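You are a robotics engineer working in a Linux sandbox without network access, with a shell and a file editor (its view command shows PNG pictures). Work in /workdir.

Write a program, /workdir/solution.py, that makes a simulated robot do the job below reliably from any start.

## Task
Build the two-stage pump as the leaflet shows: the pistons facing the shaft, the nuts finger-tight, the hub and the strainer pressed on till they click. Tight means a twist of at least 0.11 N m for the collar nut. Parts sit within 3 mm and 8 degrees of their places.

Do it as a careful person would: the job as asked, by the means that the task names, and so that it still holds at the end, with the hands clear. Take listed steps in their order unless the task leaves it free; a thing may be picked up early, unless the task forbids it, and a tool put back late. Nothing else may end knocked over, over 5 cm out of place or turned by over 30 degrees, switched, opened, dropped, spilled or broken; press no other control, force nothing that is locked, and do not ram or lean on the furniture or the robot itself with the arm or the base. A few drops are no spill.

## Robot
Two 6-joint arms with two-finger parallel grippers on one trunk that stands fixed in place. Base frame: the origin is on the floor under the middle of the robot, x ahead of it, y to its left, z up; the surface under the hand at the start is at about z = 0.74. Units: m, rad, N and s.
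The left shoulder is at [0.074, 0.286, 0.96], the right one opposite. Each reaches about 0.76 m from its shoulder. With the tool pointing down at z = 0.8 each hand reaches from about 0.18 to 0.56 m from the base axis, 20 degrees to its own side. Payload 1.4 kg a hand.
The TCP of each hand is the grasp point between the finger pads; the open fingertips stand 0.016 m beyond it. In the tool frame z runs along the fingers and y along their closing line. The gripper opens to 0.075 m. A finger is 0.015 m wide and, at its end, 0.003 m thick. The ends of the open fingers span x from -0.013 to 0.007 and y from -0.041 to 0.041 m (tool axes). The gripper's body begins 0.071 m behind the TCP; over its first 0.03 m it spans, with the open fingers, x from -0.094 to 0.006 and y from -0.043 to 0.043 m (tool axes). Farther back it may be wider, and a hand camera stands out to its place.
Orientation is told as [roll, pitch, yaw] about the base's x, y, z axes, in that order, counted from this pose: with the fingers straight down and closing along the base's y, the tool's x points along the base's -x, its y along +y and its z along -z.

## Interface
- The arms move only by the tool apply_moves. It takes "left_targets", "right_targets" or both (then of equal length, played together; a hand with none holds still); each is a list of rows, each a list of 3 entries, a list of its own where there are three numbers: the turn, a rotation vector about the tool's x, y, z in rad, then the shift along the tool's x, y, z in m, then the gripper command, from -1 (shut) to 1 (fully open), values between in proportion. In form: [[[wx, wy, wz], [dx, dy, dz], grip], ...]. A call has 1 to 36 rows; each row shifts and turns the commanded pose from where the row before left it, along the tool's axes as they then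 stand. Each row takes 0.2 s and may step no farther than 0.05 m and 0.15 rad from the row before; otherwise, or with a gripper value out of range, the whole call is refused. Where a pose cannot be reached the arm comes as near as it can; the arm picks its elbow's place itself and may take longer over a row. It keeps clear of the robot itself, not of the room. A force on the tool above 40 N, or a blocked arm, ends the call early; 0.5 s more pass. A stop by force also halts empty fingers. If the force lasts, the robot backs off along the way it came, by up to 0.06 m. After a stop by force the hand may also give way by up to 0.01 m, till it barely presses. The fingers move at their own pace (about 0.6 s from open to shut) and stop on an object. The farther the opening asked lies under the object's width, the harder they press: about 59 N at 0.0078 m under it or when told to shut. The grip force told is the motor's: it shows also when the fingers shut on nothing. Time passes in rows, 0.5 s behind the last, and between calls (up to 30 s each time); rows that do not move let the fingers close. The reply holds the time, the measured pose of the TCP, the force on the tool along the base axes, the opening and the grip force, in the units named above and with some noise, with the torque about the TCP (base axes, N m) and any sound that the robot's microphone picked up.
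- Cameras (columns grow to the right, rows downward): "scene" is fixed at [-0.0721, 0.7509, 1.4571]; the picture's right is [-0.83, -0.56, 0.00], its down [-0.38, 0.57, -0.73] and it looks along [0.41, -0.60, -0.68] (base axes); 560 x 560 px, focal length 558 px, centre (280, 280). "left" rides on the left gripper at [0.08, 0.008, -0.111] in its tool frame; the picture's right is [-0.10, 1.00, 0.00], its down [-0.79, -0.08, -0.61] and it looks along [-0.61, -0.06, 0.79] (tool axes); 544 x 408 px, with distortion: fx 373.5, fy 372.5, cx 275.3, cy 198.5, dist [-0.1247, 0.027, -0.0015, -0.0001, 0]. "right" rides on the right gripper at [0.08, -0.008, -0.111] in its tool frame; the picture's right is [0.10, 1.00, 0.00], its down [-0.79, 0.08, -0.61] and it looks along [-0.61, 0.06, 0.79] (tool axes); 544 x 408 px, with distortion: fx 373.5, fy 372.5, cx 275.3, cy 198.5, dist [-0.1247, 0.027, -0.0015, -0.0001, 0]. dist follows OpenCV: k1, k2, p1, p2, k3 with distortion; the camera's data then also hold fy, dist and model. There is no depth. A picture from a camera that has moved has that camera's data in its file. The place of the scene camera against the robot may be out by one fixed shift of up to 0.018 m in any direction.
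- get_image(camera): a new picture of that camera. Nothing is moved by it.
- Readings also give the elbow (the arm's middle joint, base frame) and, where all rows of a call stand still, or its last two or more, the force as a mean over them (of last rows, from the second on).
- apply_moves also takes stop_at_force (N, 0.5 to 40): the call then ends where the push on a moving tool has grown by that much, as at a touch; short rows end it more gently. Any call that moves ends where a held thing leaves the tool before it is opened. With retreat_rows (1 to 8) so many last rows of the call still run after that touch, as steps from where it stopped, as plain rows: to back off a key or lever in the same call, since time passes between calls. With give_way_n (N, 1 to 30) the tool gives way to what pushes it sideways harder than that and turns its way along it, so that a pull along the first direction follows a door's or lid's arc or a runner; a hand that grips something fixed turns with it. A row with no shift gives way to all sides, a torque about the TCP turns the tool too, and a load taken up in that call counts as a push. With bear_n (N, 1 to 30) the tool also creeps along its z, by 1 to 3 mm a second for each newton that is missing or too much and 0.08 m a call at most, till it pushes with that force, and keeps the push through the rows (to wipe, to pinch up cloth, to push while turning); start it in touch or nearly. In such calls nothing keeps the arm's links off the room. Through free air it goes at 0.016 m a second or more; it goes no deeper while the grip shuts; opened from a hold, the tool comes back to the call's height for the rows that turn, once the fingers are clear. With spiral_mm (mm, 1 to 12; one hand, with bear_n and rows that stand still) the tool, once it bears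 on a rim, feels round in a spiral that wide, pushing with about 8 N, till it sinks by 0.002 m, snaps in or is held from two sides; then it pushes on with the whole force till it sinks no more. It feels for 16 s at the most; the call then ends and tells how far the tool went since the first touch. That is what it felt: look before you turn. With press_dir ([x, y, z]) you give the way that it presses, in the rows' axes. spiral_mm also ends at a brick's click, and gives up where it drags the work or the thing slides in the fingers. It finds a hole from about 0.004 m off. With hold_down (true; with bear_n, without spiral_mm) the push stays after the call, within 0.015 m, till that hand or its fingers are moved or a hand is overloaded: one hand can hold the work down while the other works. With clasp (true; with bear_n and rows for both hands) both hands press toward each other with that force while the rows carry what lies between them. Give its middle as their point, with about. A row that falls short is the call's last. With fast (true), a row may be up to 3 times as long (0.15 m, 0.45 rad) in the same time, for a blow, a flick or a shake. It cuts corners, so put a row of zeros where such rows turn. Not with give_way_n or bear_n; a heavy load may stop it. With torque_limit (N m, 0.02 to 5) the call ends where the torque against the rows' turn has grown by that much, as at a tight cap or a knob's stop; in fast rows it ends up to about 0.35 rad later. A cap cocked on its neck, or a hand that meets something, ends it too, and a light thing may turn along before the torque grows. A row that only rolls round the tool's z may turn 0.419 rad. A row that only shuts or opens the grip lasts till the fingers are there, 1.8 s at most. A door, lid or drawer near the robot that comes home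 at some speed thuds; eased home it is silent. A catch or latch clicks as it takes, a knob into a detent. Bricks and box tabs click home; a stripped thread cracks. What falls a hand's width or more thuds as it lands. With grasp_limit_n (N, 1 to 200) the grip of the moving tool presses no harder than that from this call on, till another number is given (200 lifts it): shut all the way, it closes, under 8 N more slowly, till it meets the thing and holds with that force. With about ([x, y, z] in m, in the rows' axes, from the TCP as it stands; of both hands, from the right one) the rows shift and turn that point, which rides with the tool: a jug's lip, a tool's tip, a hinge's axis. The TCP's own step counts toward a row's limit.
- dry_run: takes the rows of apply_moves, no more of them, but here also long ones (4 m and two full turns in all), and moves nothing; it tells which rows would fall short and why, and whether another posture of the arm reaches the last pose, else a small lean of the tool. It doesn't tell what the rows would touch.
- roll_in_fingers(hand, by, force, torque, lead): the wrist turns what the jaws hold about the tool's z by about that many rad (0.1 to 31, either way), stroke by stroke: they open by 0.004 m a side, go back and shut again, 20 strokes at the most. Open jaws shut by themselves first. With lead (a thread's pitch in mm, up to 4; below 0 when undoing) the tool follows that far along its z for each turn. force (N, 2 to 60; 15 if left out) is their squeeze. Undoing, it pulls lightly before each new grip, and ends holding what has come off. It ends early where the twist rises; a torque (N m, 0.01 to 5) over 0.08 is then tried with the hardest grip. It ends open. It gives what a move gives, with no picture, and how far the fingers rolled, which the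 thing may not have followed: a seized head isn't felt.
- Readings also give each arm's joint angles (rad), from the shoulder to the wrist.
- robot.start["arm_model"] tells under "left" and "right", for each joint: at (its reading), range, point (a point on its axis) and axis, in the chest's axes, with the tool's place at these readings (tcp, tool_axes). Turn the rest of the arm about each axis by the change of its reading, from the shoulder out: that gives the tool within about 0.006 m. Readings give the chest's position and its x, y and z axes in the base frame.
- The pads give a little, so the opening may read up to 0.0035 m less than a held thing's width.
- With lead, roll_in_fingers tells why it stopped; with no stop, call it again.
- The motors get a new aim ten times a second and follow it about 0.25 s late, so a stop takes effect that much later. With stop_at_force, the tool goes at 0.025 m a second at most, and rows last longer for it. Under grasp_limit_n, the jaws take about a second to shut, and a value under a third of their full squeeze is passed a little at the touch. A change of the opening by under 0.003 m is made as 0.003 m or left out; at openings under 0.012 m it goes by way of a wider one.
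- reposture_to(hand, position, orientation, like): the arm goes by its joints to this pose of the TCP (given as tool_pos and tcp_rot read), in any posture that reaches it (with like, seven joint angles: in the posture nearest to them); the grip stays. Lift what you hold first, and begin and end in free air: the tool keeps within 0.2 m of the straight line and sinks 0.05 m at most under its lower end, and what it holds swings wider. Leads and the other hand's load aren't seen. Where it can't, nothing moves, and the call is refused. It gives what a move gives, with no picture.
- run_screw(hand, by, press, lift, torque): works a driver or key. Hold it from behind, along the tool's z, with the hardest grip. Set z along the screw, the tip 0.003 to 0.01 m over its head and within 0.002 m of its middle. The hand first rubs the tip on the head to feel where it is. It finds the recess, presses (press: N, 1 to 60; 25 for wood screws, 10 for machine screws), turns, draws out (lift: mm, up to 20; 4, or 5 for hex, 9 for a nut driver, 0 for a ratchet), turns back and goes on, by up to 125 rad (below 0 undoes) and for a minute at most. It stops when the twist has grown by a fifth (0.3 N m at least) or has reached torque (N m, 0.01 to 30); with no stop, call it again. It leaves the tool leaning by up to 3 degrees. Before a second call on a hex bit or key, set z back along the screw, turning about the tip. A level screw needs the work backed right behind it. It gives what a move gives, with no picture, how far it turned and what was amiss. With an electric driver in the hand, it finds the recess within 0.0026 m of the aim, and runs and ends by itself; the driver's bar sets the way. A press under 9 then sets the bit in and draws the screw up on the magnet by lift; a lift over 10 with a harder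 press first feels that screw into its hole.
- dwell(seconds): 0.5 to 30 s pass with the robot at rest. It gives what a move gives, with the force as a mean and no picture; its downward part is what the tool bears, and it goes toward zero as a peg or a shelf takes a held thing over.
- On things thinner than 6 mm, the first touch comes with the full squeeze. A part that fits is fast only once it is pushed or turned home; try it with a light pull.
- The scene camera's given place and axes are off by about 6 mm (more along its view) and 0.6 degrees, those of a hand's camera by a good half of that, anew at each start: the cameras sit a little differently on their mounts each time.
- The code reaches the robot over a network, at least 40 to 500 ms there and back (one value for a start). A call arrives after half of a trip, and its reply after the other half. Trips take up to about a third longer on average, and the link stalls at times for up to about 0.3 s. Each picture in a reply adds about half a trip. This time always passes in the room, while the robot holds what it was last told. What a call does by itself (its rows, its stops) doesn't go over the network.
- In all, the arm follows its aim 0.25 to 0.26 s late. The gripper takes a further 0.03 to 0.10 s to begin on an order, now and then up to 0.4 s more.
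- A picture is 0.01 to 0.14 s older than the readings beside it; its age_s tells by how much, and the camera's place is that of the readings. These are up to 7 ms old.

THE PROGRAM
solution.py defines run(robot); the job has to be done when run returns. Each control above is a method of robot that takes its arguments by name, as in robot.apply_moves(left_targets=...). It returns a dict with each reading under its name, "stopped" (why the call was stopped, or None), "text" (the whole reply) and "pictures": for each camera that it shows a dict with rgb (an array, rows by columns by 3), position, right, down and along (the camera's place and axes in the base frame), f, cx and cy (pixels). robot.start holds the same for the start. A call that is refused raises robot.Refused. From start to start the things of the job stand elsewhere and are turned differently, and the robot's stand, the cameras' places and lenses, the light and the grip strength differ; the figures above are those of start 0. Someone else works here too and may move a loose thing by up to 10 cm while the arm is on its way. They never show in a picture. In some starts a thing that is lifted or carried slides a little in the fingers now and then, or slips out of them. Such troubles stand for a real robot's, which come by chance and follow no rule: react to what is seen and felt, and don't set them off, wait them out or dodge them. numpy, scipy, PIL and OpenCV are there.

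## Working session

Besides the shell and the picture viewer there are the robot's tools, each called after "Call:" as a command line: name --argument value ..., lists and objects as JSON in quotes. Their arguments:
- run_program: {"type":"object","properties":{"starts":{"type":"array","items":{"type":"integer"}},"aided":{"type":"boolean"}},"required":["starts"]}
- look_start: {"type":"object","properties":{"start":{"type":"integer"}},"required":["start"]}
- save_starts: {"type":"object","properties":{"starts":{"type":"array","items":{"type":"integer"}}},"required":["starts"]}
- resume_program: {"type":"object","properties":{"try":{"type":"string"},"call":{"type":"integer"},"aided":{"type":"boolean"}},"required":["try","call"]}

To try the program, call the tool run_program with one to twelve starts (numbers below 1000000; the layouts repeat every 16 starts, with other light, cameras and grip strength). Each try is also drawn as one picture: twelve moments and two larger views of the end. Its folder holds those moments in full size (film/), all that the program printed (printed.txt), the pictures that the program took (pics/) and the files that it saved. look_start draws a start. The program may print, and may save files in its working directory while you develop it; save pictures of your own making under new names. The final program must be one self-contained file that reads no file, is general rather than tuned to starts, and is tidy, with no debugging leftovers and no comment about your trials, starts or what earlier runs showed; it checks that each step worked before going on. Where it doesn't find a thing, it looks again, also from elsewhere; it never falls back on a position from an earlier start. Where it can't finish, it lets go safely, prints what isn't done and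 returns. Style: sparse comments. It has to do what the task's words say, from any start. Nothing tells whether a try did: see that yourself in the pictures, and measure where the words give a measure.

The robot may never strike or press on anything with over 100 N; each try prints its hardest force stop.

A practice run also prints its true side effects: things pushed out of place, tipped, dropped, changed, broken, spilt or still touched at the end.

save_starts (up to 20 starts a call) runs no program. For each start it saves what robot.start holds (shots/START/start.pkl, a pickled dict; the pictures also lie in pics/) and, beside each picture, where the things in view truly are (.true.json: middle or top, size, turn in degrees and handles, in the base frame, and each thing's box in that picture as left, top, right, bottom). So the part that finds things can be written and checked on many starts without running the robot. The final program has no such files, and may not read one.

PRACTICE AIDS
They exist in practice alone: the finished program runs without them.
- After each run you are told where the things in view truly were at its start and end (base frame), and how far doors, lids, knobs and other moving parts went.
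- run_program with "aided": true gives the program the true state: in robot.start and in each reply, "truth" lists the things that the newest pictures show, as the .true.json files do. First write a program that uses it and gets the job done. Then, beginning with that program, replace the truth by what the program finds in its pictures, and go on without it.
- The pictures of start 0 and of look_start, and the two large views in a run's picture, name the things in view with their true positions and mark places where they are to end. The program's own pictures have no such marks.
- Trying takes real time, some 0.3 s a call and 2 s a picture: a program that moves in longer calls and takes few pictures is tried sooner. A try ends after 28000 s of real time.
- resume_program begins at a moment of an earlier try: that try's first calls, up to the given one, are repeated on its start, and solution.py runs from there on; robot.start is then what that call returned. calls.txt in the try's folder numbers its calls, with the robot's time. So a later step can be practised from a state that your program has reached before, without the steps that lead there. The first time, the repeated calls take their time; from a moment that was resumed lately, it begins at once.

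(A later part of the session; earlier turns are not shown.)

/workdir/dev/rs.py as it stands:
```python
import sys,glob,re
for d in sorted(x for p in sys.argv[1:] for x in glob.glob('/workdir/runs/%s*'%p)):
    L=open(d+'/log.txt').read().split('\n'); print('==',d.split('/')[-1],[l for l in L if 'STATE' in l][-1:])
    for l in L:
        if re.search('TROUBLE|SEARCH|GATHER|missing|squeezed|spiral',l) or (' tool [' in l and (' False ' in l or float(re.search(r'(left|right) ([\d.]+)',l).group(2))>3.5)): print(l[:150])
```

Call:
run_program --starts '[63,64,65,66,67,68,69,70,71,72,73,74]'

```text
start 63: the program ran to its end; ended at 1807 s after 774 calls; force stops 0; side effects: none; picture: runs/043_start63/film.png
truly, at the start (base frame, m): drive shaft middle [0.422, -0.229, 0.753], turned -22.0 degrees; idler gear middle [0.634, 0.028, 0.761], turned -23.0 degrees; port plate middle [0.331, 0.332, 0.749], turned 59.0 degrees; eccentric bearing middle [0.387, -0.48, 0.747], turned -78.0 degrees; piston element middle [0.392, -0.324, 0.753], turned 169.0 degrees; piston element middle [0.505, -0.295, 0.753], turned 113.0 degrees; piston element middle [0.44, -0.377, 0.753], turned 146.0 degrees; bearing carrier middle [0.498, 0.297, 0.749], turned 123.0 degrees; shaft bearing middle [0.587, -0.173, 0.745], turned 146.0 degrees; bronze spacer middle [0.612, -0.298, 0.745], turned -60.0 degrees; drive spider middle [0.337, -0.156, 0.745], turned 94.0 degrees; collar nut middle [0.285, -0.086, 0.748], turned 145.0 degrees; collar nut middle [0.303, -0.29, 0.748], turned -83.0 degrees; collar nut middle [0.548, -0.081, 0.748], turned -25.0 degrees; coupling hub middle [0.484, -0.209, 0.752], turned -34.0 degrees; suction strainer middle [0.388,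 0.008, 0.776], turned 109.0 degrees
truly, at the end (base frame, m): drive shaft middle [0.45, -0.05, 0.811], turned 126.0 degrees; port plate middle [0.45, -0.05, 0.793], turned -91.0 degrees; eccentric bearing middle [0.449, -0.049, 0.809], turned -43.0 degrees; piston element middle [0.413, -0.071, 0.805], turned -150.0 degrees; piston element middle [0.45, -0.008, 0.805], turned 90.0 degrees; bearing carrier middle [0.44, -0.055, 0.828], turned 30.0 degrees; shaft bearing middle [0.45, -0.05, 0.832], turned 166.0 degrees; bronze spacer middle [0.45, -0.05, 0.842], turned -56.0 degrees; drive spider middle [0.451, -0.05, 0.868], turned -9.0 degrees; coupling hub middle [0.45, -0.05, 0.861], turned -8.0 degrees; suction strainer middle [0.362, -0.05, 0.799], turned 86.0 degrees
The pump is built.

start 64: the program ran to its end; ended at 1718 s after 728 calls; force stops 0; side effects: none; picture: runs/043_start64/film.png
truly, at the start (base frame, m): drive shaft middle [0.294, 0.129, 0.79], turned 65.0 degrees; idler gear middle [0.321, 0.374, 0.761], turned 130.0 degrees; port plate middle [0.28, 0.492, 0.749], turned -88.0 degrees; eccentric bearing middle [0.313, -0.054, 0.747], turned 33.0 degrees; piston element middle [0.382, 0.215, 0.753], turned 21.0 degrees; piston element middle [0.342, -0.166, 0.753], turned -36.0 degrees; piston element middle [0.601, -0.124, 0.753], turned 172.0 degrees; bearing carrier middle [0.457, 0.439, 0.749], turned 111.0 degrees; shaft bearing middle [0.471, -0.149, 0.745], turned -145.0 degrees; bronze spacer middle [0.408, -0.377, 0.745], turned 14.0 degrees; drive spider middle [0.625, 0.061, 0.745], turned 163.0 degrees; collar nut middle [0.482, -0.05, 0.748], turned 54.0 degrees; collar nut middle [0.408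, -0.242, 0.748], turned 174.0 degrees; collar nut middle [0.653, -0.078, 0.748], turned 11.0 degrees; coupling hub middle [0.276, 0.036, 0.752], turned 98.0 degrees; suction strainer middle [0.254, 0.24, 0.766], turned -84.0 degrees
truly, at the end (base frame, m): idler gear middle [0.45, 0.07, 0.781], turned 36.0 degrees; port plate middle [0.45, 0.1, 0.793], turned -90.0 degrees; piston element middle [0.486, 0.079, 0.805], turned -31.0 degrees; piston element middle [0.45, 0.142, 0.805], turned 90.0 degrees; bearing carrier middle [0.44, 0.094, 0.828], turned 30.0 degrees; shaft bearing middle [0.45, 0.1, 0.832], turned -119.0 degrees; drive spider middle [0.45, 0.1, 0.868], turned -123.0 degrees; collar nut middle [0.491, 0.076, 0.834], turned -83.0 degrees; collar nut middle [0.409, 0.076, 0.834], turned 103.0 degrees; collar nut middle [0.45, 0.147, 0.834], turned -64.0 degrees; coupling hub middle [0.45, 0.1, 0.861], turned 116.0 degrees; gear board middle [0.44, 0.29, 0.75], turned -90.0 degrees
The pump is built.

start 65: the program did not end by itself; ended at 69 s after 35 calls; force stops 0; side effects: none; picture: runs/043_start65/film.png
truly, at the start (base frame, m): drive shaft middle [0.481, 0.058, 0.8], turned 165.0 degrees; idler gear middle [0.359, 0.12, 0.771], turned -23.0 degrees; port plate middle [0.251, 0.393, 0.749], turned 65.0 degrees; eccentric bearing middle [0.513, -0.123, 0.747], turned -61.0 degrees; piston element middle [0.211, 0.192, 0.753], turned 47.0 degrees; piston element middle [0.436, -0.154, 0.753], turned 28.0 degrees; piston element middle [0.397, -0.313, 0.753], turned -128.0 degrees; bearing carrier middle [0.48, 0.397, 0.749], turned 33.0 degrees; shaft bearing middle [0.238, -0.216, 0.745], turned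 -124.0 degrees; bronze spacer middle [0.341, -0.243, 0.745], turned -125.0 degrees; drive spider middle [0.532, -0.228, 0.745], turned -144.0 degrees; collar nut middle [0.466, -0.296, 0.748], turned -27.0 degrees; collar nut middle [0.258, 0.124, 0.748], turned -143.0 degrees; collar nut middle [0.387, -0.091, 0.748], turned 0.0 degrees; coupling hub middle [0.546, 0.01, 0.752], turned 136.0 degrees; suction strainer middle [0.559, 0.173, 0.766], turned -85.0 degrees
truly, at the end (base frame, m): drive shaft middle [0.481, 0.058, 0.8], turned 165.0 degrees; idler gear middle [0.359, 0.12, 0.771], turned -23.0 degrees; port plate middle [0.251, 0.393, 0.749], turned 65.0 degrees; eccentric bearing middle [0.513, -0.123, 0.747], turned -61.0 degrees; piston element middle [0.211, 0.192, 0.753], turned 47.0 degrees; piston element middle [0.436, -0.154, 0.753], turned 28.0 degrees; piston element middle [0.397, -0.313, 0.753], turned -128.0 degrees; bearing carrier middle [0.48, 0.397, 0.749], turned 33.0 degrees; shaft bearing middle [0.238, -0.216, 0.745], turned -124.0 degrees; bronze spacer middle [0.341, -0.243, 0.745], turned -125.0 degrees; drive spider middle [0.532, -0.228, 0.745], turned -144.0 degrees; collar nut middle [0.258, 0.124, 0.748], turned -143.0 degrees; collar nut middle [0.387, -0.091, 0.748], turned 0.0 degrees; coupling hub middle [0.546, 0.01, 0.752], turned 136.0 degrees; suction strainer middle [0.559, 0.173, 0.766], turned -85.0 degrees; gear board middle [0.39, 0.24, 0.75], turned -90.0 degrees

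start 66: the program ran to its end; ended at 1701 s after 826 calls; force stops 0; side effects: none; picture: runs/043_start66/film.png
truly, at the start (base frame, m): drive shaft middle [0.605, 0.165, 0.79], turned 75.0 degrees; idler gear middle [0.276, -0.01, 0.761], turned 53.0 degrees; port plate middle [0.354, 0.367, 0.749], turned -74.0 degrees; eccentric bearing middle [0.384, -0.078, 0.747], turned 81.0 degrees; piston element middle [0.28, 0.193, 0.753], turned -62.0 degrees; piston element middle [0.418, -0.39, 0.753], turned -43.0 degrees; piston element middle [0.353, -0.173, 0.753], turned -76.0 degrees; bearing carrier middle [0.567, 0.422, 0.749], turned 84.0 degrees; shaft bearing middle [0.579, -0.057, 0.745], turned -5.0 degrees; bronze spacer middle [0.492, -0.139, 0.745], turned 177.0 degrees; drive spider middle [0.505, -0.227, 0.745], turned -55.0 degrees; collar nut middle [0.468, -0.343, 0.748], turned 170.0 degrees; collar nut middle [0.251, -0.275, 0.748], turned -115.0 degrees; collar nut middle [0.346, -0.021, 0.748], turned 88.0 degrees; coupling hub middle [0.353, -0.269, 0.752], turned -20.0 degrees; suction strainer middle [0.245, 0.302, 0.766], turned -105.0 degrees
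truly, at the end (base frame, m): port plate middle [0.45, 0.049, 0.793], turned -90.0 degrees; piston element middle [0.486, 0.029, 0.805], turned -30.0 degrees; piston element middle [0.45, 0.092, 0.805], turned 90.0 degrees; piston element middle [0.413, 0.029, 0.805], turned -150.0 degrees; bearing carrier middle [0.44, 0.044, 0.828], turned 30.0 degrees; shaft bearing middle [0.45, 0.05, 0.832], turned 5.0 degrees; drive spider middle [0.45, 0.05, 0.868], turned 12.0 degrees; collar nut middle [0.409, 0.026, 0.834], turned 53.0 degrees; collar nut middle [0.45, 0.097, 0.834], turned 164.0 degrees; collar nut middle [0.491, 0.026, 0.834], turned -63.0 degrees; coupling hub middle [0.45, 0.05, 0.861], turned 12.0 degrees; suction strainer middle [0.362, 0.05, 0.799], turned -72.0 degrees; gear board middle [0.44, 0.24, 0.75], turned -90.0 degrees
Trying again: the nut doesn't take the thread.
Trying again: the right arm didn't arrive.
The pump is built.

start 67: the program ran to its end; ended at 1843 s after 767 calls; force stops 0; side effects: none; picture: runs/043_start67/film.png
truly, at the start (base frame, m): drive shaft middle [0.639, 0.323, 0.79], turned 78.0 degrees; idler gear middle [0.186, -0.061, 0.761], turned -23.0 degrees; port plate middle [0.373, 0.344, 0.749], turned -51.0 degrees; eccentric bearing middle [0.382, -0.162, 0.747], turned 130.0 degrees; piston element middle [0.37, -0.463, 0.753], turned -179.0 degrees; piston element middle [0.305, -0.138, 0.753], turned 104.0 degrees; piston element middle [0.2, 0.045, 0.753], turned 90.0 degrees; bearing carrier middle [0.22, 0.134, 0.749], turned 0.0 degrees; shaft bearing middle [0.374, 0.117, 0.745], turned -73.0 degrees; bronze spacer middle [0.46, -0.268, 0.745], turned -102.0 degrees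; drive spider middle [0.465, -0.364, 0.745], turned 89.0 degrees; collar nut middle [0.288, -0.217, 0.748], turned -60.0 degrees; collar nut middle [0.572, -0.147, 0.748], turned 90.0 degrees; collar nut middle [0.231, -0.129, 0.748], turned -88.0 degrees; coupling hub middle [0.522, -0.062, 0.752], turned 102.0 degrees; suction strainer middle [0.636, 0.2, 0.766], turned 101.0 degrees
truly, at the end (base frame, m): port plate middle [0.4, 0.0, 0.793], turned -90.0 degrees; eccentric bearing middle [0.401, 0.001, 0.809], turned 156.0 degrees; piston element middle [0.363, -0.022, 0.805], turned -150.0 degrees; piston element middle [0.4, 0.042, 0.805], turned 91.0 degrees; bearing carrier middle [0.399, 0.011, 0.828], turned -90.0 degrees; shaft bearing middle [0.4, 0.0, 0.832], turned -33.0 degrees; drive spider middle [0.4, 0.0, 0.868], turned 179.0 degrees; collar nut middle [0.441, -0.024, 0.834], turned 113.0 degrees; collar nut middle [0.4, 0.047, 0.834], turned 22.0 degrees; collar nut middle [0.359, -0.024, 0.834], turned -152.0 degrees; coupling hub middle [0.4, 0.0, 0.861], turned 118.0 degrees; suction strainer middle [0.312, 0.0, 0.8], turned 64.0 degrees; gear board middle [0.39, 0.19, 0.75], turned -90.0 degrees
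Trying again: the fingers meet something by the piston element.
The pump is built.

start 68: the program ran to its end; ended at 1514 s after 723 calls; force stops 0; side effects: none; picture: runs/043_start68/film.png
truly, at the start (base frame, m): drive shaft middle [0.263, 0.17, 0.79], turned -129.0 degrees; idler gear middle [0.542, 0.162, 0.761], turned -150.0 degrees; port plate middle [0.313, 0.368, 0.749], turned -11.0 degrees; eccentric bearing middle [0.6, 0.171, 0.747], turned 160.0 degrees; piston element middle [0.276, 0.097, 0.753], turned -139.0 degrees; piston element middle [0.469, -0.377, 0.753], turned -71.0 degrees; piston element middle [0.307, -0.133, 0.753], turned 56.0 degrees; bearing carrier middle [0.642, 0.323, 0.749], turned -14.0 degrees; shaft bearing middle [0.301, -0.006, 0.745], turned 162.0 degrees; bronze spacer middle [0.407, -0.068, 0.745], turned -94.0 degrees; drive spider middle [0.611, -0.329, 0.745], turned 125.0 degrees; collar nut middle [0.236, -0.232, 0.748], turned -69.0 degrees; collar nut middle [0.366, -0.264, 0.748], turned 158.0 degrees; collar nut middle [0.315, -0.195, 0.748], turned 119.0 degrees; coupling hub middle [0.493, -0.143, 0.752], turned -124.0 degrees; suction strainer middle [0.528, 0.004, 0.776], turned 23.0 degrees
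truly, at the end (base frame, m): idler gear middle [0.45, 0.02, 0.781], turned 118.0 degrees; port plate middle [0.45, 0.049, 0.793], turned -90.0 degrees; piston element middle [0.487, 0.028, 0.805], turned -30.0 degrees; piston element middle [0.45, 0.092, 0.805], turned 90.0 degrees; piston element middle [0.414, 0.028, 0.805], turned -150.0 degrees; bearing carrier middle [0.45, 0.061, 0.828], turned -90.0 degrees; shaft bearing middle [0.451, 0.05, 0.832], turned 171.0 degrees; bronze spacer middle [0.451, 0.05, 0.842], turned -168.0 degrees; drive spider middle [0.45, 0.049, 0.868], turned -164.0 degrees; collar nut middle [0.45, 0.097, 0.834], turned 171.0 degrees; collar nut middle [0.409, 0.026, 0.834], turned 70.0 degrees; collar nut middle [0.491, 0.026, 0.834], turned 12.0 degrees; coupling hub middle [0.45, 0.05, 0.861], turned -104.0 degrees; suction strainer middle [0.362, 0.05, 0.799], turned 152.0 degrees; gear board middle [0.44, 0.24, 0.75], turned -90.0 degrees
Trying again: the right arm can't reach there.
The pump is built.

start 69: the program ran to its end; ended at 1912 s after 920 calls; force stops 0; side effects: none; picture: runs/043_start69/film.png
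truly, at the start (base frame, m): drive shaft middle [0.211, -0.064, 0.79], turned 111.0 degrees; idler gear middle [0.327, 0.089, 0.771], turned 32.0 degrees; port plate middle [0.264, 0.407, 0.749], turned 130.0 degrees; eccentric bearing middle [0.523, -0.124, 0.747], turned 135.0 degrees; piston element middle [0.225, 0.005, 0.753], turned -84.0 degrees; piston element middle [0.287, -0.311, 0.753], turned -3.0 degrees; bearing carrier middle [0.536, 0.422, 0.749], turned 102.0 degrees; shaft bearing middle [0.557, -0.3, 0.745], turned -5.0 degrees; bronze spacer middle [0.524, -0.245, 0.745], turned 22.0 degrees; drive spider middle [0.52, 0.092, 0.745], turned 134.0 degrees; collar nut middle [0.232, 0.093, 0.748], turned 111.0 degrees; collar nut middle [0.311, -0.208, 0.748], turned 109.0 degrees; collar nut middle [0.224, -0.244, 0.748], turned -165.0 degrees; coupling hub middle [0.247, -0.156, 0.752], turned 109.0 degrees; suction strainer middle [0.461, 0.274, 0.766], turned 13.0 degrees; gear board middle [0.39, 0.19, 0.75], turned -90.0 degrees
truly, at the end (base frame, m): idler gear middle [0.4, -0.03, 0.781], turned 18.0 degrees; port plate middle [0.4, 0.0, 0.793], turned -90.0 degrees; piston element middle [0.4, 0.042, 0.805], turned 90.0 degrees; piston element middle [0.437, -0.021, 0.805], turned -30.0 degrees; piston element middle [0.364, -0.021, 0.805], turned -150.0 degrees; bearing carrier middle [0.391, -0.006, 0.828], turned 30.0 degrees; shaft bearing middle [0.401, 0.0, 0.832], turned 74.0 degrees; drive spider middle [0.4, 0.0, 0.868], turned -151.0 degrees; collar nut middle [0.359, -0.024, 0.834], turned -48.0 degrees; collar nut middle [0.441, -0.024, 0.834], turned 10.0 degrees; collar nut middle [0.4, 0.047, 0.834], turned -125.0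 degrees; coupling hub middle [0.4, 0.0, 0.861], turned 88.0 degrees; suction strainer middle [0.312, 0.0, 0.799], turned -26.0 degrees; gear board middle [0.39, 0.19, 0.75], turned -90.0 degrees
Trying again: the left arm can't reach there.
Trying again: the right arm can't reach there.
Trying again: the right arm can't reach there.
The pump is built.

start 70: the program ran to its end; ended at 1974 s after 915 calls; force stops 0; side effects: none; picture: runs/043_start70/film.png
truly, at the start (base frame, m): drive shaft middle [0.445, -0.104, 0.79], turned -171.0 degrees; idler gear middle [0.351, 0.124, 0.761], turned 144.0 degrees; port plate middle [0.407, 0.436, 0.749], turned -66.0 degrees; eccentric bearing middle [0.381, -0.136, 0.747], turned -120.0 degrees; piston element middle [0.522, -0.378, 0.753], turned 106.0 degrees; piston element middle [0.392, -0.341, 0.753], turned -8.0 degrees; piston element middle [0.336, 0.057, 0.753], turned 95.0 degrees; bearing carrier middle [0.63, 0.375, 0.749], turned 121.0 degrees; shaft bearing middle [0.331, -0.347, 0.745], turned 127.0 degrees; bronze spacer middle [0.399, -0.211, 0.745], turned 86.0 degrees; drive spider middle [0.618, -0.056, 0.745], turned -152.0 degrees; collar nut middle [0.335, -0.025, 0.748], turned 128.0 degrees; collar nut middle [0.537, -0.206, 0.748], turned 30.0 degrees; collar nut middle [0.554, -0.098, 0.748], turned 122.0 degrees; coupling hub middle [0.291, -0.203, 0.752], turned -48.0 degrees; suction strainer middle [0.453, 0.171, 0.758], turned 53.0 degrees
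truly, at the end (base frame, m): idler gear middle [0.5, 0.02, 0.781], turned 129.0 degrees; port plate middle [0.5, 0.05, 0.793], turned -90.0 degrees; piston element middle [0.536, 0.029, 0.805], turned -31.0 degrees; piston element middle [0.464, 0.029, 0.805], turned -149.0 degrees; bearing carrier middle [0.49, 0.044, 0.828], turned 30.0 degrees; shaft bearing middle [0.5, 0.05, 0.832], turned -174.0 degrees; drive spider middle [0.5, 0.05, 0.868], turned -133.0 degrees; collar nut middle [0.541, 0.026, 0.834], turned 7.0 degrees; collar nut middle [0.5, 0.097, 0.834], turned -48.0 degrees; collar nut middle [0.459, 0.026, 0.834], turned 42.0 degrees; coupling hub middle [0.5, 0.05, 0.861], turned -14.0 degrees; suction strainer middle [0.412, 0.05, 0.799], turned 79.0 degrees; gear board middle [0.49, 0.24, 0.75], turned -90.0 degrees
Trying again: the right arm didn't arrive.
The pump is built.

start 71: the program ran to its end; ended at 1691 s after 815 calls; force stops 0; side effects: none; picture: runs/043_start71/film.png
truly, at the start (base frame, m): drive shaft middle [0.558, -0.115, 0.8], turned 29.0 degrees; idler gear middle [0.472, -0.144, 0.771], turned 94.0 degrees; port plate middle [0.375, 0.275, 0.749], turned -66.0 degrees; eccentric bearing middle [0.345, -0.112, 0.747], turned 72.0 degrees; piston element middle [0.409, -0.293, 0.753], turned -64.0 degrees; piston element middle [0.303, -0.329, 0.753], turned -156.0 degrees; piston element middle [0.274, -0.219, 0.753], turned -79.0 degrees; bearing carrier middle [0.593, 0.318, 0.749], turned -19.0 degrees; shaft bearing middle [0.622, -0.303, 0.745], turned -118.0 degrees; bronze spacer middle [0.443, -0.461, 0.745], turned 115.0 degrees; drive spider middle [0.636, 0.009, 0.745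], turned -177.0 degrees; collar nut middle [0.572, -0.365, 0.748], turned -31.0 degrees; collar nut middle [0.432, -0.382, 0.748], turned -39.0 degrees; collar nut middle [0.644, -0.06, 0.748], turned -132.0 degrees; coupling hub middle [0.58, -0.415, 0.752], turned 87.0 degrees; suction strainer middle [0.312, 0.006, 0.766], turned -158.0 degrees
truly, at the end (base frame, m): drive shaft middle [0.5, -0.05, 0.811], turned 41.0 degrees; idler gear middle [0.5, -0.08, 0.781], turned 157.0 degrees; port plate middle [0.5, -0.05, 0.793], turned -91.0 degrees; eccentric bearing middle [0.501, -0.049, 0.809], turned 52.0 degrees; piston element middle [0.464, -0.071, 0.805], turned -151.0 degrees; piston element middle [0.501, -0.008, 0.805], turned 91.0 degrees; bearing carrier middle [0.5, -0.039, 0.828], turned -90.0 degrees; bronze spacer middle [0.5, -0.05, 0.842], turned 163.0 degrees; drive spider middle [0.5, -0.051, 0.868], turned -169.0 degrees; collar nut middle [0.541, -0.073, 0.834], turned -110.0 degrees; collar nut middle [0.459, -0.073, 0.834], turned -145.0 degrees; collar nut middle [0.5, -0.003, 0.834], turned 140.0 degrees; coupling hub middle [0.5, -0.05, 0.861], turned 132.0 degrees; suction strainer middle [0.412, -0.05, 0.799], turned -99.0 degrees
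The pump is built.

start 72: the program ran to its end; ended at 1827 s after 848 calls; force stops 0; side effects: none; picture: runs/043_start72/film.png
truly, at the start (base frame, m): drive shaft middle [0.299, 0.342, 0.79], turned 82.0 degrees; idler gear middle [0.335, 0.005, 0.761], turned 126.0 degrees; port plate middle [0.371, 0.496, 0.749], turned 53.0 degrees; eccentric bearing middle [0.668, 0.086, 0.747], turned -82.0 degrees; piston element middle [0.319, 0.107, 0.753], turned 131.0 degrees; piston element middle [0.416, -0.014, 0.753], turned -86.0 degrees; piston element middle [0.295, -0.174, 0.753], turned 133.0 degrees; bearing carrier middle [0.668, 0.552, 0.749], turned 107.0 degrees; shaft bearing middle [0.572, -0.113, 0.745], turned 106.0 degrees; bronze spacer middle [0.572, -0.271, 0.745], turned 43.0 degrees; drive spider middle [0.594, -0.033, 0.745], turned 179.0 degrees; collar nut middle [0.445, -0.253, 0.748], turned 79.0 degrees; collar nut middle [0.528, 0.0, 0.748], turned -89.0 degrees; collar nut middle [0.599, 0.076, 0.748], turned -170.0 degrees; coupling hub middle [0.437, -0.165, 0.752], turned -76.0 degrees; suction strainer middle [0.44, 0.084, 0.776], turned 109.0 degrees
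truly, at the end (base frame, m): port plate middle [0.5, 0.15, 0.793], turned -90.0 degrees; piston element middle [0.463, 0.129, 0.805], turned -150.0 degrees; piston element middle [0.536, 0.129, 0.805], turned -30.0 degrees; piston element middle [0.499, 0.192, 0.805], turned 90.0 degrees; bearing carrier middle [0.49, 0.144, 0.828], turned 30.0 degrees; shaft bearing middle [0.5, 0.15, 0.832], turned 156.0 degrees; drive spider middle [0.5, 0.15, 0.868], turned -161.0 degrees; collar nut middle [0.5, 0.197, 0.834], turned 91.0 degrees; collar nut middle [0.459, 0.126, 0.834], turned 130.0 degrees; collar nut middle [0.541, 0.126, 0.834], turned 86.0 degrees; coupling hub middle [0.5, 0.149, 0.861], turned -40.0 degrees; suction strainer middle [0.412, 0.15, 0.799], turned -143.0 degrees; gear board middle [0.49, 0.34, 0.75], turned -90.0 degrees
The pump is built.

start 73: the program ran to its end; ended at 1817 s after 815 calls; force stops 0; side effects: none; picture: runs/043_start73/film.png
truly, at the start (base frame, m): drive shaft middle [0.286, 0.182, 0.79], turned -11.0 degrees; idler gear middle [0.602, 0.296, 0.761], turned -147.0 degrees; port plate middle [0.402, 0.43, 0.749], turned -90.0 degrees; eccentric bearing middle [0.599, 0.102, 0.747], turned -110.0 degrees; piston element middle [0.3, -0.098, 0.753], turned -163.0 degrees; piston element middle [0.343, 0.01, 0.753], turned 89.0 degrees; piston element middle [0.44, -0.245, 0.753], turned -5.0 degrees; bearing carrier middle [0.596, 0.44, 0.749], turned -106.0 degrees; shaft bearing middle [0.414, -0.097, 0.745], turned 59.0 degrees; bronze spacer middle [0.618, -0.205, 0.745], turned 3.0 degrees; drive spider middle [0.582, 0.183, 0.745], turned 168.0 degrees; collar nut middle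 [0.36, -0.105, 0.748], turned -159.0 degrees; collar nut middle [0.232, 0.105, 0.748], turned 12.0 degrees; collar nut middle [0.549, 0.011, 0.748], turned -17.0 degrees; coupling hub middle [0.37, -0.249, 0.752], turned 72.0 degrees; suction strainer middle [0.325, 0.158, 0.758], turned 120.0 degrees
truly, at the end (base frame, m): port plate middle [0.449, 0.1, 0.793], turned -90.0 degrees; piston element middle [0.486, 0.079, 0.805], turned -31.0 degrees; piston element middle [0.413, 0.079, 0.805], turned -151.0 degrees; piston element middle [0.45, 0.142, 0.805], turned 90.0 degrees; bearing carrier middle [0.45, 0.112, 0.828], turned -90.0 degrees; shaft bearing middle [0.45, 0.1, 0.832], turned 164.0 degrees; bronze spacer middle [0.45, 0.1, 0.842], turned 26.0 degrees; drive spider middle [0.45, 0.1, 0.868], turned 106.0 degrees; collar nut middle [0.491, 0.077, 0.834], turned 115.0 degrees; collar nut middle [0.409, 0.076, 0.834], turned -19.0 degrees; collar nut middle [0.45, 0.147, 0.834], turned -78.0 degrees; coupling hub middle [0.45, 0.1, 0.861], turned 107.0 degrees; suction strainer middle [0.362, 0.1, 0.799], turned -129.0 degrees; gear board middle [0.44, 0.29, 0.75], turned -90.0 degrees
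The pump is built.

start 74: the program ran to its end; ended at 1593 s after 805 calls; force stops 0; side effects: none; picture: runs/043_start74/film.png
truly, at the start (base frame, m): drive shaft middle [0.631, 0.097, 0.79], turned -40.0 degrees; idler gear middle [0.477, 0.145, 0.771], turned -172.0 degrees; port plate middle [0.364, 0.5, 0.749], turned -141.0 degrees; eccentric bearing middle [0.481, -0.111, 0.747], turned 178.0 degrees; piston element middle [0.431, -0.191, 0.753], turned 67.0 degrees; piston element middle [0.324, -0.004, 0.753], turned -73.0 degrees; piston element middle [0.315, -0.263, 0.753], turned 85.0 degrees; bearing carrier middle [0.342, 0.123, 0.749], turned -177.0 degrees; shaft bearing middle [0.308, -0.165, 0.745], turned -176.0 degrees; bronze spacer middle [0.538, -0.344, 0.745], turned 44.0 degrees; drive spider middle [0.571, -0.243, 0.745], turned 46.0 degrees; collar nut middle [0.645, -0.157, 0.748], turned 23.0 degrees; collar nut middle [0.637, -0.003, 0.748], turned -157.0 degrees; collar nut middle [0.525, -0.185, 0.748], turned 151.0 degrees; coupling hub middle [0.607, -0.076, 0.752], turned -52.0 degrees; suction strainer middle [0.501, 0.442, 0.766], turned -132.0 degrees
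truly, at the end (base frame, m): idler gear middle [0.5, 0.02, 0.781], turned 144.0 degrees; port plate middle [0.5, 0.049, 0.793], turned -90.0 degrees; eccentric bearing middle [0.501, 0.048, 0.809], turned 167.0 degrees; piston element middle [0.5, 0.092, 0.805], turned 90.0 degrees; piston element middle [0.536, 0.029, 0.805], turned -31.0 degrees; piston element middle [0.463, 0.029, 0.805], turned -150.0 degrees; bearing carrier middle [0.511, 0.044, 0.828], turned 150.0 degrees; shaft bearing middle [0.5, 0.05, 0.832], turned -146.0 degrees; bronze spacer middle [0.5, 0.049, 0.842], turned 80.0 degrees; drive spider middle [0.5, 0.049, 0.868], turned 80.0 degrees; collar nut middle [0.459, 0.026, 0.834], turned -30.0 degrees; collar nut middle [0.5, 0.097, 0.834], turned 103.0 degrees; collar nut middle [0.541, 0.026, 0.834], turned 71.0 degrees; coupling hub middle [0.5, 0.05, 0.861], turned -40.0 degrees; suction strainer middle [0.412, 0.05, 0.799], turned 161.0 degrees; gear board middle [0.49, 0.24, 0.75], turned -90.0 degrees
The pump is built.
```

```bash
cd /workdir/runs/043_start65; ls -la . | head -30; echo; cat printed.txt | tail -20; tail -5 calls.txt; tail -15 log.txt; tail -3 mycalls.txt; free -m; dmesg 2>/dev/null | tail -5; cat /sys/fs/cgroup/memory.max /sys/fs/cgroup/memory.events 2>/dev/null; wc -l /tmp/syn_?.txt
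```

```text
total 1260
drwxr-xr-x   4 agent agent    4096 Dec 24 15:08 .
drwxr-xr-x 102 agent agent    4096 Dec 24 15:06 ..
-rw-r--r--   1 agent agent     719 Jan  1  1970 calls.txt
drwxr-xr-x   2 agent agent    4096 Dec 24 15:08 film
-rw-r--r--   1 agent agent 1104019 Jan  1  1970 film.png
-rw-r--r--   1 agent agent     519 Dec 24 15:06 log.txt
-rw-r--r--   1 agent agent    4778 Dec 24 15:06 mycalls.txt
drwxr-xr-x   2 agent agent    4096 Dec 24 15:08 pics
-rw-r--r--   1 agent agent       0 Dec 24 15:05 printed.txt
-rw-r--r--   1 agent agent  150230 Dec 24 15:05 solution.py

31 56.9 s apply_moves
32 57.2 s get_image
33 62.6 s apply_moves
34 68.3 s apply_moves
35 68.6 s get_image
   6 mount left 0.558 [-0.9 1.4 2.3 2.7 -1.4 -1.7]
  14 mount right 0.563 [-0.5 -0.2 -3.5 2.1 0.5 3.5]
  18 first sight left 0.579 [0.402 0.058 0.739 0.020 0.002 0.024]
  20 pump left 0.565 [1.5 -1.6 -0.4 -11.2 5.9 -2.4]
  22 pump left 0.561 [1.4 1.5 -1.7 6.0 -0.9 1.8]
  24 pump left 0.595 [-0.7 -0.4 2.7 2.8 1.2 -5.9]
  26 pump left 0.569 [0.7 -0.3 -1.3 -5.9 1.4 -0.3]
  28 pump left 0.627 [-0.7 0.5 -0.4 -0.8 2.1 -1.7]
  30 pump left 0.58 [-1.1 0.1 0.7 -5.8 5.6 -0.1]
  32 pump left 0.586 [0.2 0.3 0.4 0.5 -5.4 2.7]
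34 apply_moves right rows 25 {} cpu 0.01 wall 3.66 sim 5.7 | [0.3358, 0.0037, 0.9604] [-1.4, -1.6, -0.3] [-0.01, 0.01, -0.01] op 0.0 |  
      lead [1.4 -1.3 -0.4 -4.2 -0.1 -4.1]
35 get_image  rows 0 {'camera': 'right'} cpu 0.00 wall 1.41 sim 0.0 | None None None op None |  
               total        used        free      shared  buff/cache   available
Mem:            3984         396        2733          13        1113        3588
Swap:              0           0           0
  100 /tmp/syn_a.txt
  100 /tmp/syn_b.txt
  200 total
```

```bash
cd /workdir && python dev/rs.py 043_ | cut -c1-260; for d in runs/043_*; do echo $d $(grep -ciE "snap|click" $d/mycalls.txt) $(grep -c "tight True" $d/log.txt) $(grep -c "left the tool" $d/mycalls.txt) $(grep -ci "thud" $d/mycalls.txt); done 2>&1
```

```text
== 043_start63 [' 773 STATE 16 real 2233 s sim 1.8e+03']
  71 missing drive shaft
  77 idler gear left 4.98 True tool [36.8 -0.0] [0.638 0.018 0.761] 12
 119 drive shaft right 9.92 False tool [32.0 -2.0] [0.421 -0.235 0.753] 15
 296 piston element right 2.93 False tool [-0.000 -0.000] [0.444 -0.387 0.753] 24
 504 collar nut right 5.42 False tool [13.5 -12.9] [0.553 -0.089 0.748] 13
 515   squeezed 11.9
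== 043_start64 [' 727 STATE 16 real 2136 s sim 1.71e+03']
 265 piston element right 2.41 False tool [0.000 0.000] [0.336 -0.171 0.753] 24
 451 collar nut right 4.86 True tool [36.8 -0.0] [0.652 -0.086 0.748] 13
 673 drive spider left 8.77 False tool [35.3 -0.0] [0.621 0.052 0.746] 6.3
== 043_start65 []
== 043_start66 [' 825 STATE 16 real 2357 s sim 1.69e+03']
 228   spiral 39.4 [-3.6 1.7 7.1] the left tool went since the first touch: [0.0002, 0.0, -0.0001]
 286 piston element right 2.64 False tool [0.000 0.000] [0.440 -0.383 0.753] 24
 536   spiral 6.93 [-5.9 3.3 11.1] the right tool went since the first touch: [0.0001, 0.0001, -0.0006]
 556   spiral 7.56 [-1.5 -3.4 8.0] the right tool went since the first touch: [0.0, 0.0002, 0.0]
 577   spiral 6.12 [-4.3 0.4 6.6] the right tool went since the first touch: [0.0, -0.0001, -0.0008]
 585 TROUBLE the nut doesn't take the thread 
 749   spiral 2.84 [-0.8 -0.4 2.4] the right tool went since the first touch: [0.0002, 0.0021, -0.012]
 807   spiral 2.72 [0.0 -1.5 4.4] the right tool went since the first touch: [0.0008, 0.0025, -0.0061]
 813 TROUBLE the right arm didn't arrive 
== 043_start67 [' 766 STATE 16 real 2334 s sim 1.84e+03']
 260 piston element left 5.99 False tool [-24.9 7.0] [0.204 0.045 0.753] 39.1
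 268 TROUBLE the fingers meet something by the piston element 
 269 piston element right 5.48 False tool [-13.9 0.0] [0.209 0.047 0.753] 39.1
 315 SEARCH bearing carrier [0.226 0.137 0.750]
 659   spiral 12 [-1.6 1.6 9.5] the left tool went since the first touch: [0.0002, 0.0003, -0.0004]
 679   spiral 12.4 [-2.4 2.7 9.2] the left tool went since the first touch: [0.0006, 0.0001, -0.0003]
 694   spiral 11.8 [-2.5 1.5 7.9] the left tool went since the first touch: [0.0002, 0.0, -0.0003]
 752   spiral 3.4 [-0.3 2.2 7.9] the right tool went since the first touch: [0.001, 0.0012, -0.005]
== 043_start68 [' 722 STATE 16 real 2033 s sim 1.51e+03']
 263 TROUBLE the right arm can't reach there 
 270 piston element right 2.8 False tool [-0.000 -0.000] [0.440 -0.320 0.753] 24
 615 suction strainer right 4.93 True tool [31.2 0.0] [0.533 0.022 0.776] 35
 617 suction strainer right 4.78 False tool [0.0 -19.6] [0.528 0.014 0.776] 35
 627   squeezed 35.5
 706   spiral 3.45 [-1.3 -0.1 3.3] the right tool went since the first touch: [0.0011, 0.0027, -0.0052]
== 043_start69 [' 919 STATE 16 real 2369 s sim 1.91e+03']
 103 TROUBLE the left arm can't reach there 
 113 TROUBLE the right arm can't reach there 
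 146 SEARCH port plate [0.251 0.410 0.749]
 249 TROUBLE the right arm can't reach there 
 249 piston element right 3.64 False tool [-11.9 -0.0] [0.207 -0.351 0.753] 24
 295 piston element left 5.28 False tool [-0.0 7.0] [0.213 0.007 0.753] 24
 307   squeezed 23.7
 344   spiral 41.2 [1.3 -1.9 9.3] the left tool went since the first touch: [0.0001, -0.0001, -0.0001]
 541   spiral 6.25 [-5.8 -2.6 8.1] the right tool went since the first touch: [0.0001, 0.0001, -0.0006]
== 043_start70 [' 914 STATE 16 real 2515 s sim 1.97e+03']
 235 piston element right 3.86 False tool [-0.000 0.000] [0.402 -0.342 0.753] 24
 319   spiral 0.801 [1.4 -1.3 3.2] the left tool went since the first touch: [0.0015, -0.0023, -0.0407]
 325 piston element right 3.43 False tool [-0.000 -0.000] [0.533 -0.381 0.753] 24
 543 collar nut right 3.63 True tool [31.2 0.0] [0.549 -0.205 0.748] 13
 719 suction strainer left 19.9 False tool [9.9 -0.4] [0.455 0.179 0.759] 35
 740 suction strainer right 8.39 False tool [32.0 0.4] [0.319 -0.040 0.759] 35
 763 SEARCH suction strainer [0.324 -0.040 0.766]
 766 suction strainer right 11.7 False tool [-35.3 0.2] [0.323 -0.034 0.768] 35
 768 suction strainer left 11.5 False tool [-19.6 0.5] [0.324 -0.036 0.770] 35
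 788 suction strainer right 12.1 False tool [45.1 -0.2] [0.363 -0.106 0.766] 35
 791 SEARCH suction strainer [0.363 -0.106 0.766]
 795 suction strainer right 8.45 False tool [32.0 -0.2] [0.377 -0.096 0.758] 35
 816 suction strainer right 8.11 False tool [32.0 0.3] [0.360 -0.097 0.758] 35
 860 drive spider right 4.08 True tool [31.2 0.0] [0.628 -0.060 0.746] 40
 894   spiral 3.81 [-3.0 -1.8 -0.7] the right tool went since the first touch: [0.0034, 0.0021, -0.0069]
 900 TROUBLE the right arm didn't arrive 
== 043_start71 [' 814 STATE 16 real 2158 s sim 1.68e+03']
  69 GATHER collar nut
  69 collar nut right 8.69 False tool [23.6 19.6] [0.648 -0.060 0.748] 13
  83   squeezed 12
 302   spiral -0.236 [-2.6 -0.9 0.7] the right tool went since the first touch: [0.0015, 0.0013, -0.0412]
 754 drive spider left 9.41 False tool [35.3 -0.0] [0.640 0.009 0.746] 6.3
== 043_start72 [' 847 STATE 16 real 2294 s sim 1.82e+03']
  68 GATHER collar nut
  68 collar nut left 9.14 False tool [35.3 0.0] [0.612 0.086 0.748] 14
  70 collar nut left 7.93 False tool [25.1 0.0] [0.612 0.087 0.748] 14
 189 eccentric bearing left 7.23 False tool [22.4 -26.0] [0.680 0.099 0.747] 0
 329 bearing carrier left 6.65 False tool [-0.0 -36.1] [0.659 0.582 0.750] 0
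 485 SEARCH collar nut [0.510 0.158 0.740]
 551 collar nut right 2.71 False tool [0.000 -0.000] [0.465 -0.249 0.748] 13
 624 shaft bearing right 4 False tool [19.6 0.0] [0.590 -0.102 0.745] 35
 675 bronze spacer right 3.32 False tool [13.9 0.0] [0.592 -0.266 0.745] 24
 784 drive spider right 7.77 False tool [-13.5 -12.9] [0.614 -0.023 0.746] 6.3
== 043_start73 [' 814 STATE 16 real 2289 s sim 1.81e+03']
  74 missing suction strainer
 106 GATHER suction strainer
 106 drive shaft left 7.91 False tool [-0.000 0.000] [0.281 0.179 0.790] 15
 124 suction strainer left 9.97 False tool [-35.3 -0.9] [0.321 0.156 0.759] 35
 340 piston element right 2.91 False tool [0.000 -0.000] [0.425 -0.251 0.753] 24
 518 collar nut right 3.78 True tool [31.2 0.0] [0.542 0.003 0.748] 13
== 043_start74 [' 804 STATE 16 real 2136 s sim 1.59e+03']
 310 piston element right 2.79 False tool [-0.000 0.000] [0.430 -0.193 0.753] 24
 533 collar nut right 8.27 False tool [31.6 19.6] [0.633 -0.010 0.748] 13
 536 collar nut right 5.8 True tool [36.8 0.0] [0.630 -0.010 0.748] 13
runs/043_start63 2 3 0 0
runs/043_start64 2 3 0 0
runs/043_start65 0 0 0 0
runs/043_start66 2 3 0 0
runs/043_start67 2 3 0 0
runs/043_start68 2 3 0 0
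runs/043_start69 2 3 0 0
runs/043_start70 2 3 0 0
runs/043_start71 2 3 0 0
runs/043_start72 2 3 1 0
runs/043_start73 2 3 0 0
runs/043_start74 2 3 0 0
```

```bash
cd /workdir && grep -hE "NONE|LOOP|none|Error" /tmp/syn_?.txt | cut -c1-260; cat src/10_shape.py | sed -n 95,210p
```

```text
155 17s [0.46 0.1 ] EARLY none collar nut[0.48 0.17 0.76], ele 2.6r0>0.4l14, ele 2.4r0>0.2l7, ele 2.5r0>0.1l0, nut NONE[0.48 0.17 0.76] rel[25. 69. 17.] t0, spa 4.3r-24
193 10s [0.42 0.1 ] EARLY bearing carrier 6.8l0/39D[-114.  -66.]w0>, EARLY none bearing carrier[0.56 0.49 0.75]
267 10s [0.45 0.05] EARLY none piston element[0.62 0.03 0.75], ele NONE[0.62 0.04 0.75] rel[173. -14.  13.] t0, str 13.9r-30/-20>0.1r7
279 8s [0.47 0.04] EARLY none piston element[ 0.66 -0.    0.75], ele 3.6l14>0.7l7, ele NONE[ 0.66 -0.    0.75] rel[196. -39.  13.] t0, nut 4.9r40
296 20s [0.39 0.01] sha NONE[ 0.64 -0.06  0.75] rel[245. -65.  13.] t98, str 8.1r-44>0.0r0
        rows, normals = [], self.hull.equations[:, :3]
        for face, others in enumerate(self.hull.neighbors):
            for k, other in enumerate(others):
                if other > face and normals[face] @ normals[other] < 0.94:
                    a, b = self.hull.points[np.delete(self.hull.simplices[face], k)]
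                    count = int(norm(b - a) / step) + 1
                    rows += [np.r_[a + (b - a) * (i + 0.5) / count, unit(b - a), normals[face], normals[other],
                                   self.weight, 0] for i in range(count)]
        return np.array(rows)


def hole(outline, z0, z1, **options):
    return Prism(outline, z0, z1, cut=True, **options)


class Shape:
    """A solid made of pieces added and cut in turn, with the edges and colours that a camera sees of it."""

    def __init__(self, pieces, step=1.5, cell=0.6):
        self.pieces, self.cell = pieces, cell * MM
        corners = np.vstack([piece.corners() for piece in pieces if not piece.cut])
        self.low, self.high = corners.min(0) * MM, corners.max(0) * MM
        self.middle, self.radius = (self.low + self.high) / 2, norm(self.high - self.low) / 2
        hull = ConvexHull(corners * MM)
        self.hull, self.bounds = hull.points[hull.vertices], np.unique(hull.equations.round(5), axis=0)
        self.voxels = self._voxels(cell)
        self._edges(step)
        self._colours(step)

    def _piece_at(self, points):
        which = np.full(len(points), -1)
        for index, piece in enumerate(self.pieces):
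            which[piece.holds(points)] = -1 if piece.cut else index
        return which

    def _voxels(self, cell):
        size = np.ceil((self.high - self.low) / self.cell).astype(int) + 2
        voxels = np.zeros(size, bool)
        for piece in self.pieces:
            span = (piece.corners() * MM - self.low) / self.cell + 1
            first, last = np.maximum(span.min(0).astype(int), 1), np.minimum(span.max(0).astype(int) + 1, size - 1)
            part = tuple(slice(a, b) for a, b in zip(first, last))
            centres = (np.mgrid[part].reshape(3, -1).T - 0.5) * cell + self.low / MM
            voxels[part][piece.holds(centres).reshape(last - first)] = not piece.cut
        return voxels

    def _edges(self, step):
        rows = np.vstack([piece.edges(step) for piece in self.pieces])
        rows = rows[rows[:, 12] > 0]
        smooth = rows[:, 13] > 0
        first = unit(rows[:, 6:9] + rows[:, 9:12])
        second = np.cross(rows[:, 3:6], first)
        sides = np.array([first, second, -first, -second])
        filled = np.array([self._piece_at(rows[:, :3] + 0.45 * side) for side in sides])
        paint = np.array([str(piece.colour) for piece in self.pieces] + ["air"])[filled]
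        count = (filled >= 0).sum(0)
        two_tone = (count == 2) & np.array([len(set(column)) > 2 for column in paint.T])
        keep = np.where(smooth, (filled[0] >= 0) != (filled[2] >= 0), (count % 2 == 1) | two_tone)
        rows, away = rows[keep], unit(((filled < 0)[..., None] * sides).sum(0))[keep]
        self.points, self.tangents, self.weights = rows[:, :3] * MM, rows[:, 3:6], rows[:, 12]
        self.normals, self.smooth = rows[:, 6:12].reshape(-1, 2, 3), smooth[keep]
        self.away = np.where(self.smooth[:, None], first[keep] * np.where(filled[0, keep] < 0, 1, -1)[:, None], away)

    def _colours(self, step):
        spots = [np.zeros((0, 8))]
        for index, piece in enumerate(self.pieces):
            if piece.colour:
                rows = piece.faces(1.6 * step)
                inner = np.all([self._piece_at(rows[:, :3] - rows[:, 3:] * (0.2 + np.abs(rows[:, 3:] @ side) * 0.8)[:, None]
                                               + 0.8 * side) == index for side in (X, Y, -X, -Y)], 0)
                rows = rows[inner & (self._piece_at(rows[:, :3] + 0.3 * rows[:, 3:]) < 0)]
                spots.append(np.c_[rows, np.tile([index, piece.colour], (len(rows), 1))])
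        spots = np.vstack(spots)
        self.spots, self.spot_normals = spots[:, :3] * MM, spots[:, 3:6]
        self.patches, self.colours = spots[:, 6:].astype(int).T

    def true_colours(self, eye, up):
        """Indices of the spots that are seen from the eye and don't mirror the ground."""
        rays = unit(eye - self.spots)
        facing = (rays * self.spot_normals).sum(1)
        index = np.flatnonzero((facing > 0.25) & ((2 * facing[:, None] * self.spot_normals - rays) @ up > 0.1))
        return index[~self.hides(self.spots[index] + self.spot_normals[index] * 2 * self.cell, eye)]

    def skin(self, step):
        """Points all over the surface, about `step` mm apart."""
        cells = np.argwhere(self.voxels & ~binary_erosion(self.voxels))
        points = np.vstack([self.points, (cells - 0.5) * self.cell + self.low])
        boxes = ((points - self.low) / (step * MM)).astype(int) @ [1, 1000, 1000000]
        return points[np.unique(boxes, return_index=True)[1]]

    def holds(self, points):
        cell = np.clip((points - self.low) / self.cell + 1, 0, np.array(self.voxels.shape) - 1).astype(np.int32)
        return self.voxels[cell[..., 0], cell[..., 1], cell[..., 2]]

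    def envelops(self, points):
        return (points @ self.bounds[:, :3].T + self.bounds[:, 3] < -MM).all(1)

    def hides(self, points, eye):
        rays = eye - points
        rays = np.where(np.abs(rays) < 1e-9, 1e-9, rays)
        near, far = (self.low - points) / rays, (self.high - points) / rays
        enter, leave = np.maximum(np.minimum(near, far).max(1), 0), np.minimum(np.maximum(near, far).min(1), 1)
        hit = enter < leave
        if hit.any():
            count = int(min(70, ((leave - enter) * norm(rays))[hit].max() / self.cell / 1.5)) + 2
            steps = enter[hit, None] + (leave - enter)[hit, None] * np.linspace(0, 1, count) ** 1.3
            hit[hit] = self.holds(points[hit, None] + rays[hit, None] * steps[..., None]).any(1)
        return hit

    def outline(self, eye):
        """Indices of the edge samples that can be seen from the eye."""
        facing = np.einsum("ijk,ik->ij", self.normals, eye - self.points)
        index = np.flatnonzero(~self.smooth | (facing[:, 0] * facing[:, 1] < 0))
        return index[~self.hides(self.points[index] + self.away[index] * self.cell * 1.2, eye)]
```

```bash
cd /workdir && cat src/20_view.py | sed -n 1,110p; cat src/00_base.py | sed -n 1,30p
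```

```text
# ---------------------------------------------------------------- pictures and model fitting

def behind_trunk(eyes, points):
    """Whether the edge of the trunk's plate hides each point from its eye."""
    above, depth = eyes[..., 2] - 0.87, eyes[..., 2] - points[..., 2]
    edge = eyes + (points - eyes) * (above / np.maximum(depth, MM))[..., None]
    return (above > 0) & (depth > above) & (edge[..., 0] < 0.176) & (np.abs(edge[..., 1]) < 0.45)


class View:
    """A picture with the pose of its camera; `blocked` marks the pixels that show the fingers."""

    def __init__(self, picture):
        self.rgb = picture["rgb"][:290]
        axes = np.array([picture["right"], picture["down"], picture["along"]], float).T
        self.told = frame(picture["position"], Rotation.from_matrix(axes).as_matrix())
        self.pose = self.told
        self.focal = np.array([picture["f"], picture.get("fy", picture["f"])])
        self.centre = np.array([picture["cx"], picture["cy"]])
        self.dist = np.array(picture.get("dist", np.zeros(5)), float)
        self.blocked = np.zeros(self.rgb.shape[:2], bool)
        self._slopes = self._tints = None

    def shrunk(self, scale):
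        small = copy.copy(self)
        small.rgb = cv2.resize(self.rgb, None, fx=scale, fy=scale, interpolation=cv2.INTER_AREA)
        small.blocked = cv2.resize(self.blocked.astype(np.uint8), small.rgb.shape[1::-1]) > 0
        small.focal, small.centre = self.focal * scale, (self.centre + 0.5) * scale - 0.5
        small._slopes = small._tints = None
        return small

    @property
    def slopes(self):
        if self._slopes is None:
            tone = cv2.GaussianBlur(np.sqrt(self.rgb.astype(np.float32) + 10) * 16, (0, 0), 0.6)
            self._slopes = [cv2.Scharr(tone, cv2.CV_32F, *order, scale=1 / 32) for order in ((1, 0), (0, 1))]
        return self._slopes

    @property
    def tints(self):
        """How WARM and how GREY each pixel is; the green mat is neither."""
        if self._tints is None:
            red, green, blue = np.moveaxis(cv2.GaussianBlur(self.rgb.astype(np.float32), (0, 0), 0.7), 2, 0)
            total = red + green + blue + 40
            warm = np.clip(((red - blue) / total - 0.06) / 0.07, 0, 1)
            mat = np.clip(((green - red) / total - 0.02) / 0.05, 0, 1)
            self._tints = np.array([warm, 1 - np.maximum(warm, mat)])
        return self._tints

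    def layers(self):
        """How much of an edge lies near each pixel, for eight directions of its normal; then WARM and GREY."""
        gx, gy = self.slopes
        xx, xy, yy = (cv2.transform(product, np.full((1, 3), 1 / 3)) for product in (gx * gx, gx * gy, gy * gy))
        edges = []
        for cos, sin in polar(1.0, np.arange(8) * math.pi / 8).tolist():
            across = xx * cos ** 2 + xy * (2 * cos * sin) + yy * sin ** 2
            edge = cv2.dilate((across / (xx + yy + 1e-6)) ** 3 * across / (across + 36), np.ones((3, 3)))
            edges.append(cv2.GaussianBlur(edge, (0, 0), 0.9))
        return np.concatenate([np.array(edges) - 0.5 * np.roll(edges, 4, 0), self.tints]) * ~self.blocked

    def pixels(self, points):
        local = (points - self.pose[:3, 3]) @ self.pose[:3, :3]
        x, y = np.moveaxis(np.clip(local[..., :2] / np.maximum(local[..., 2:], 1e-3), -1.3, 1.3), -1, 0)
        k1, k2, p1, p2, k3 = self.dist
        r2 = x * x + y * y
        gain = 1 + r2 * (k1 + r2 * (k2 + r2 * k3))
        return np.stack([x * gain + 2 * p1 * x * y + p2 * (r2 + 2 * x * x),
                         y * gain + p1 * (r2 + 2 * y * y) + 2 * p2 * x * y], -1) * self.focal + self.centre

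    def on_level(self, pixels, height):
        matrix = np.array([[self.focal[0], 0, self.centre[0]], [0, self.focal[1], self.centre[1]], [0, 0, 1]])
        plain = cv2.undistortPoints(np.array(pixels, float).reshape(-1, 1, 2), matrix, self.dist)[:, 0]
        rays = np.c_[plain, np.ones(len(plain))] @ self.pose[:3, :3].T
        return self.pose[:3, 3] + rays * ((height - self.pose[2, 3]) / np.minimum(rays[:, 2], -1e-3))[:, None]

    def normals(self, points, tangents):
        """The pixels of edge samples, their normals in the picture and their lengths in pixels to the metre."""
        pixels = self.pixels(points)
        along = (self.pixels(points + tangents * 1e-4) - pixels) * 1e4
        return pixels, unit(along)[..., ::-1] * [1, -1], norm(along)

    def shows(self, pixels, margin=3):
        size = np.array(self.rgb.shape[1::-1])
        cell = np.clip(np.round(pixels), 0, size - 1).astype(int)
        return ((pixels > margin) & (pixels < size - 1 - margin)).all(-1) & ~self.blocked[cell[..., 1], cell[..., 0]]

    def clear(self, points, others):
        """Which of the points are in the picture and hidden by none of the (shape, pose) pairs."""
        seen = self.shows(self.pixels(points)) & ~behind_trunk(self.pose[:3, 3], points)
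        for shape, pose in others:
            if seen.any():
                back = inv(pose)
                seen[seen] = ~shape.hides(carry(back, points[seen]), carry(back, self.pose[:3, 3]))
        return seen

    def edges(self, shape, pose, others=()):
        """Visible edge samples of a shape: their indices, places, pixels, normals in the picture and weights."""
        index = shape.outline(carry(inv(pose), self.pose[:3, 3]))
        index = index[self.clear(carry(pose, shape.points[index] + shape.away[index] * 1.3 * MM), others)]
        points = carry(pose, shape.points[index])
        pixels, normals, length = self.normals(points, shape.tangents[index] @ pose[:3, :3].T)
        length = np.minimum(length * norm(points - self.pose[:3, 3]) / self.focal[0], 1)
        return index, points, pixels, normals, shape.weights[index] * length

    def crossings(self, pixels, normals, reach):
        """Offsets and strengths of the picture's edges that lie across each normal."""
        offsets = np.arange(-reach - 0.5, reach + 0.6, 0.5)
        grid = (pixels[:, None] + normals[:, None] * offsets[:, None]).astype(np.float32)
        gx, gy = (cv2.remap(slope, grid, None, cv2.INTER_LINEAR) for slope in self.slopes)
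        across = ((gx * normals[:, :1, None] + gy * normals[:, 1:, None]) ** 2).mean(2)
"""Assembles the two-stage pump of the leaflet with two arms and their hand cameras."""
import contextlib
import copy
import functools
import math

import cv2
import numpy as np
from scipy.ndimage import binary_erosion, maximum_filter1d
from scipy.spatial import ConvexHull
from scipy.spatial.transform import Rotation

MM = 1e-3
DEG = math.pi / 180
X, Y, Z = np.eye(3)
TABLE = 0.74
LEVEL = 6 * DEG


class Trouble(Exception):
    """Something went wrong in a step that may be tried again."""


class Failure(Exception):
    """The job can't go on."""


# ---------------------------------------------------------------- rigid frames

def rot(vector):
```

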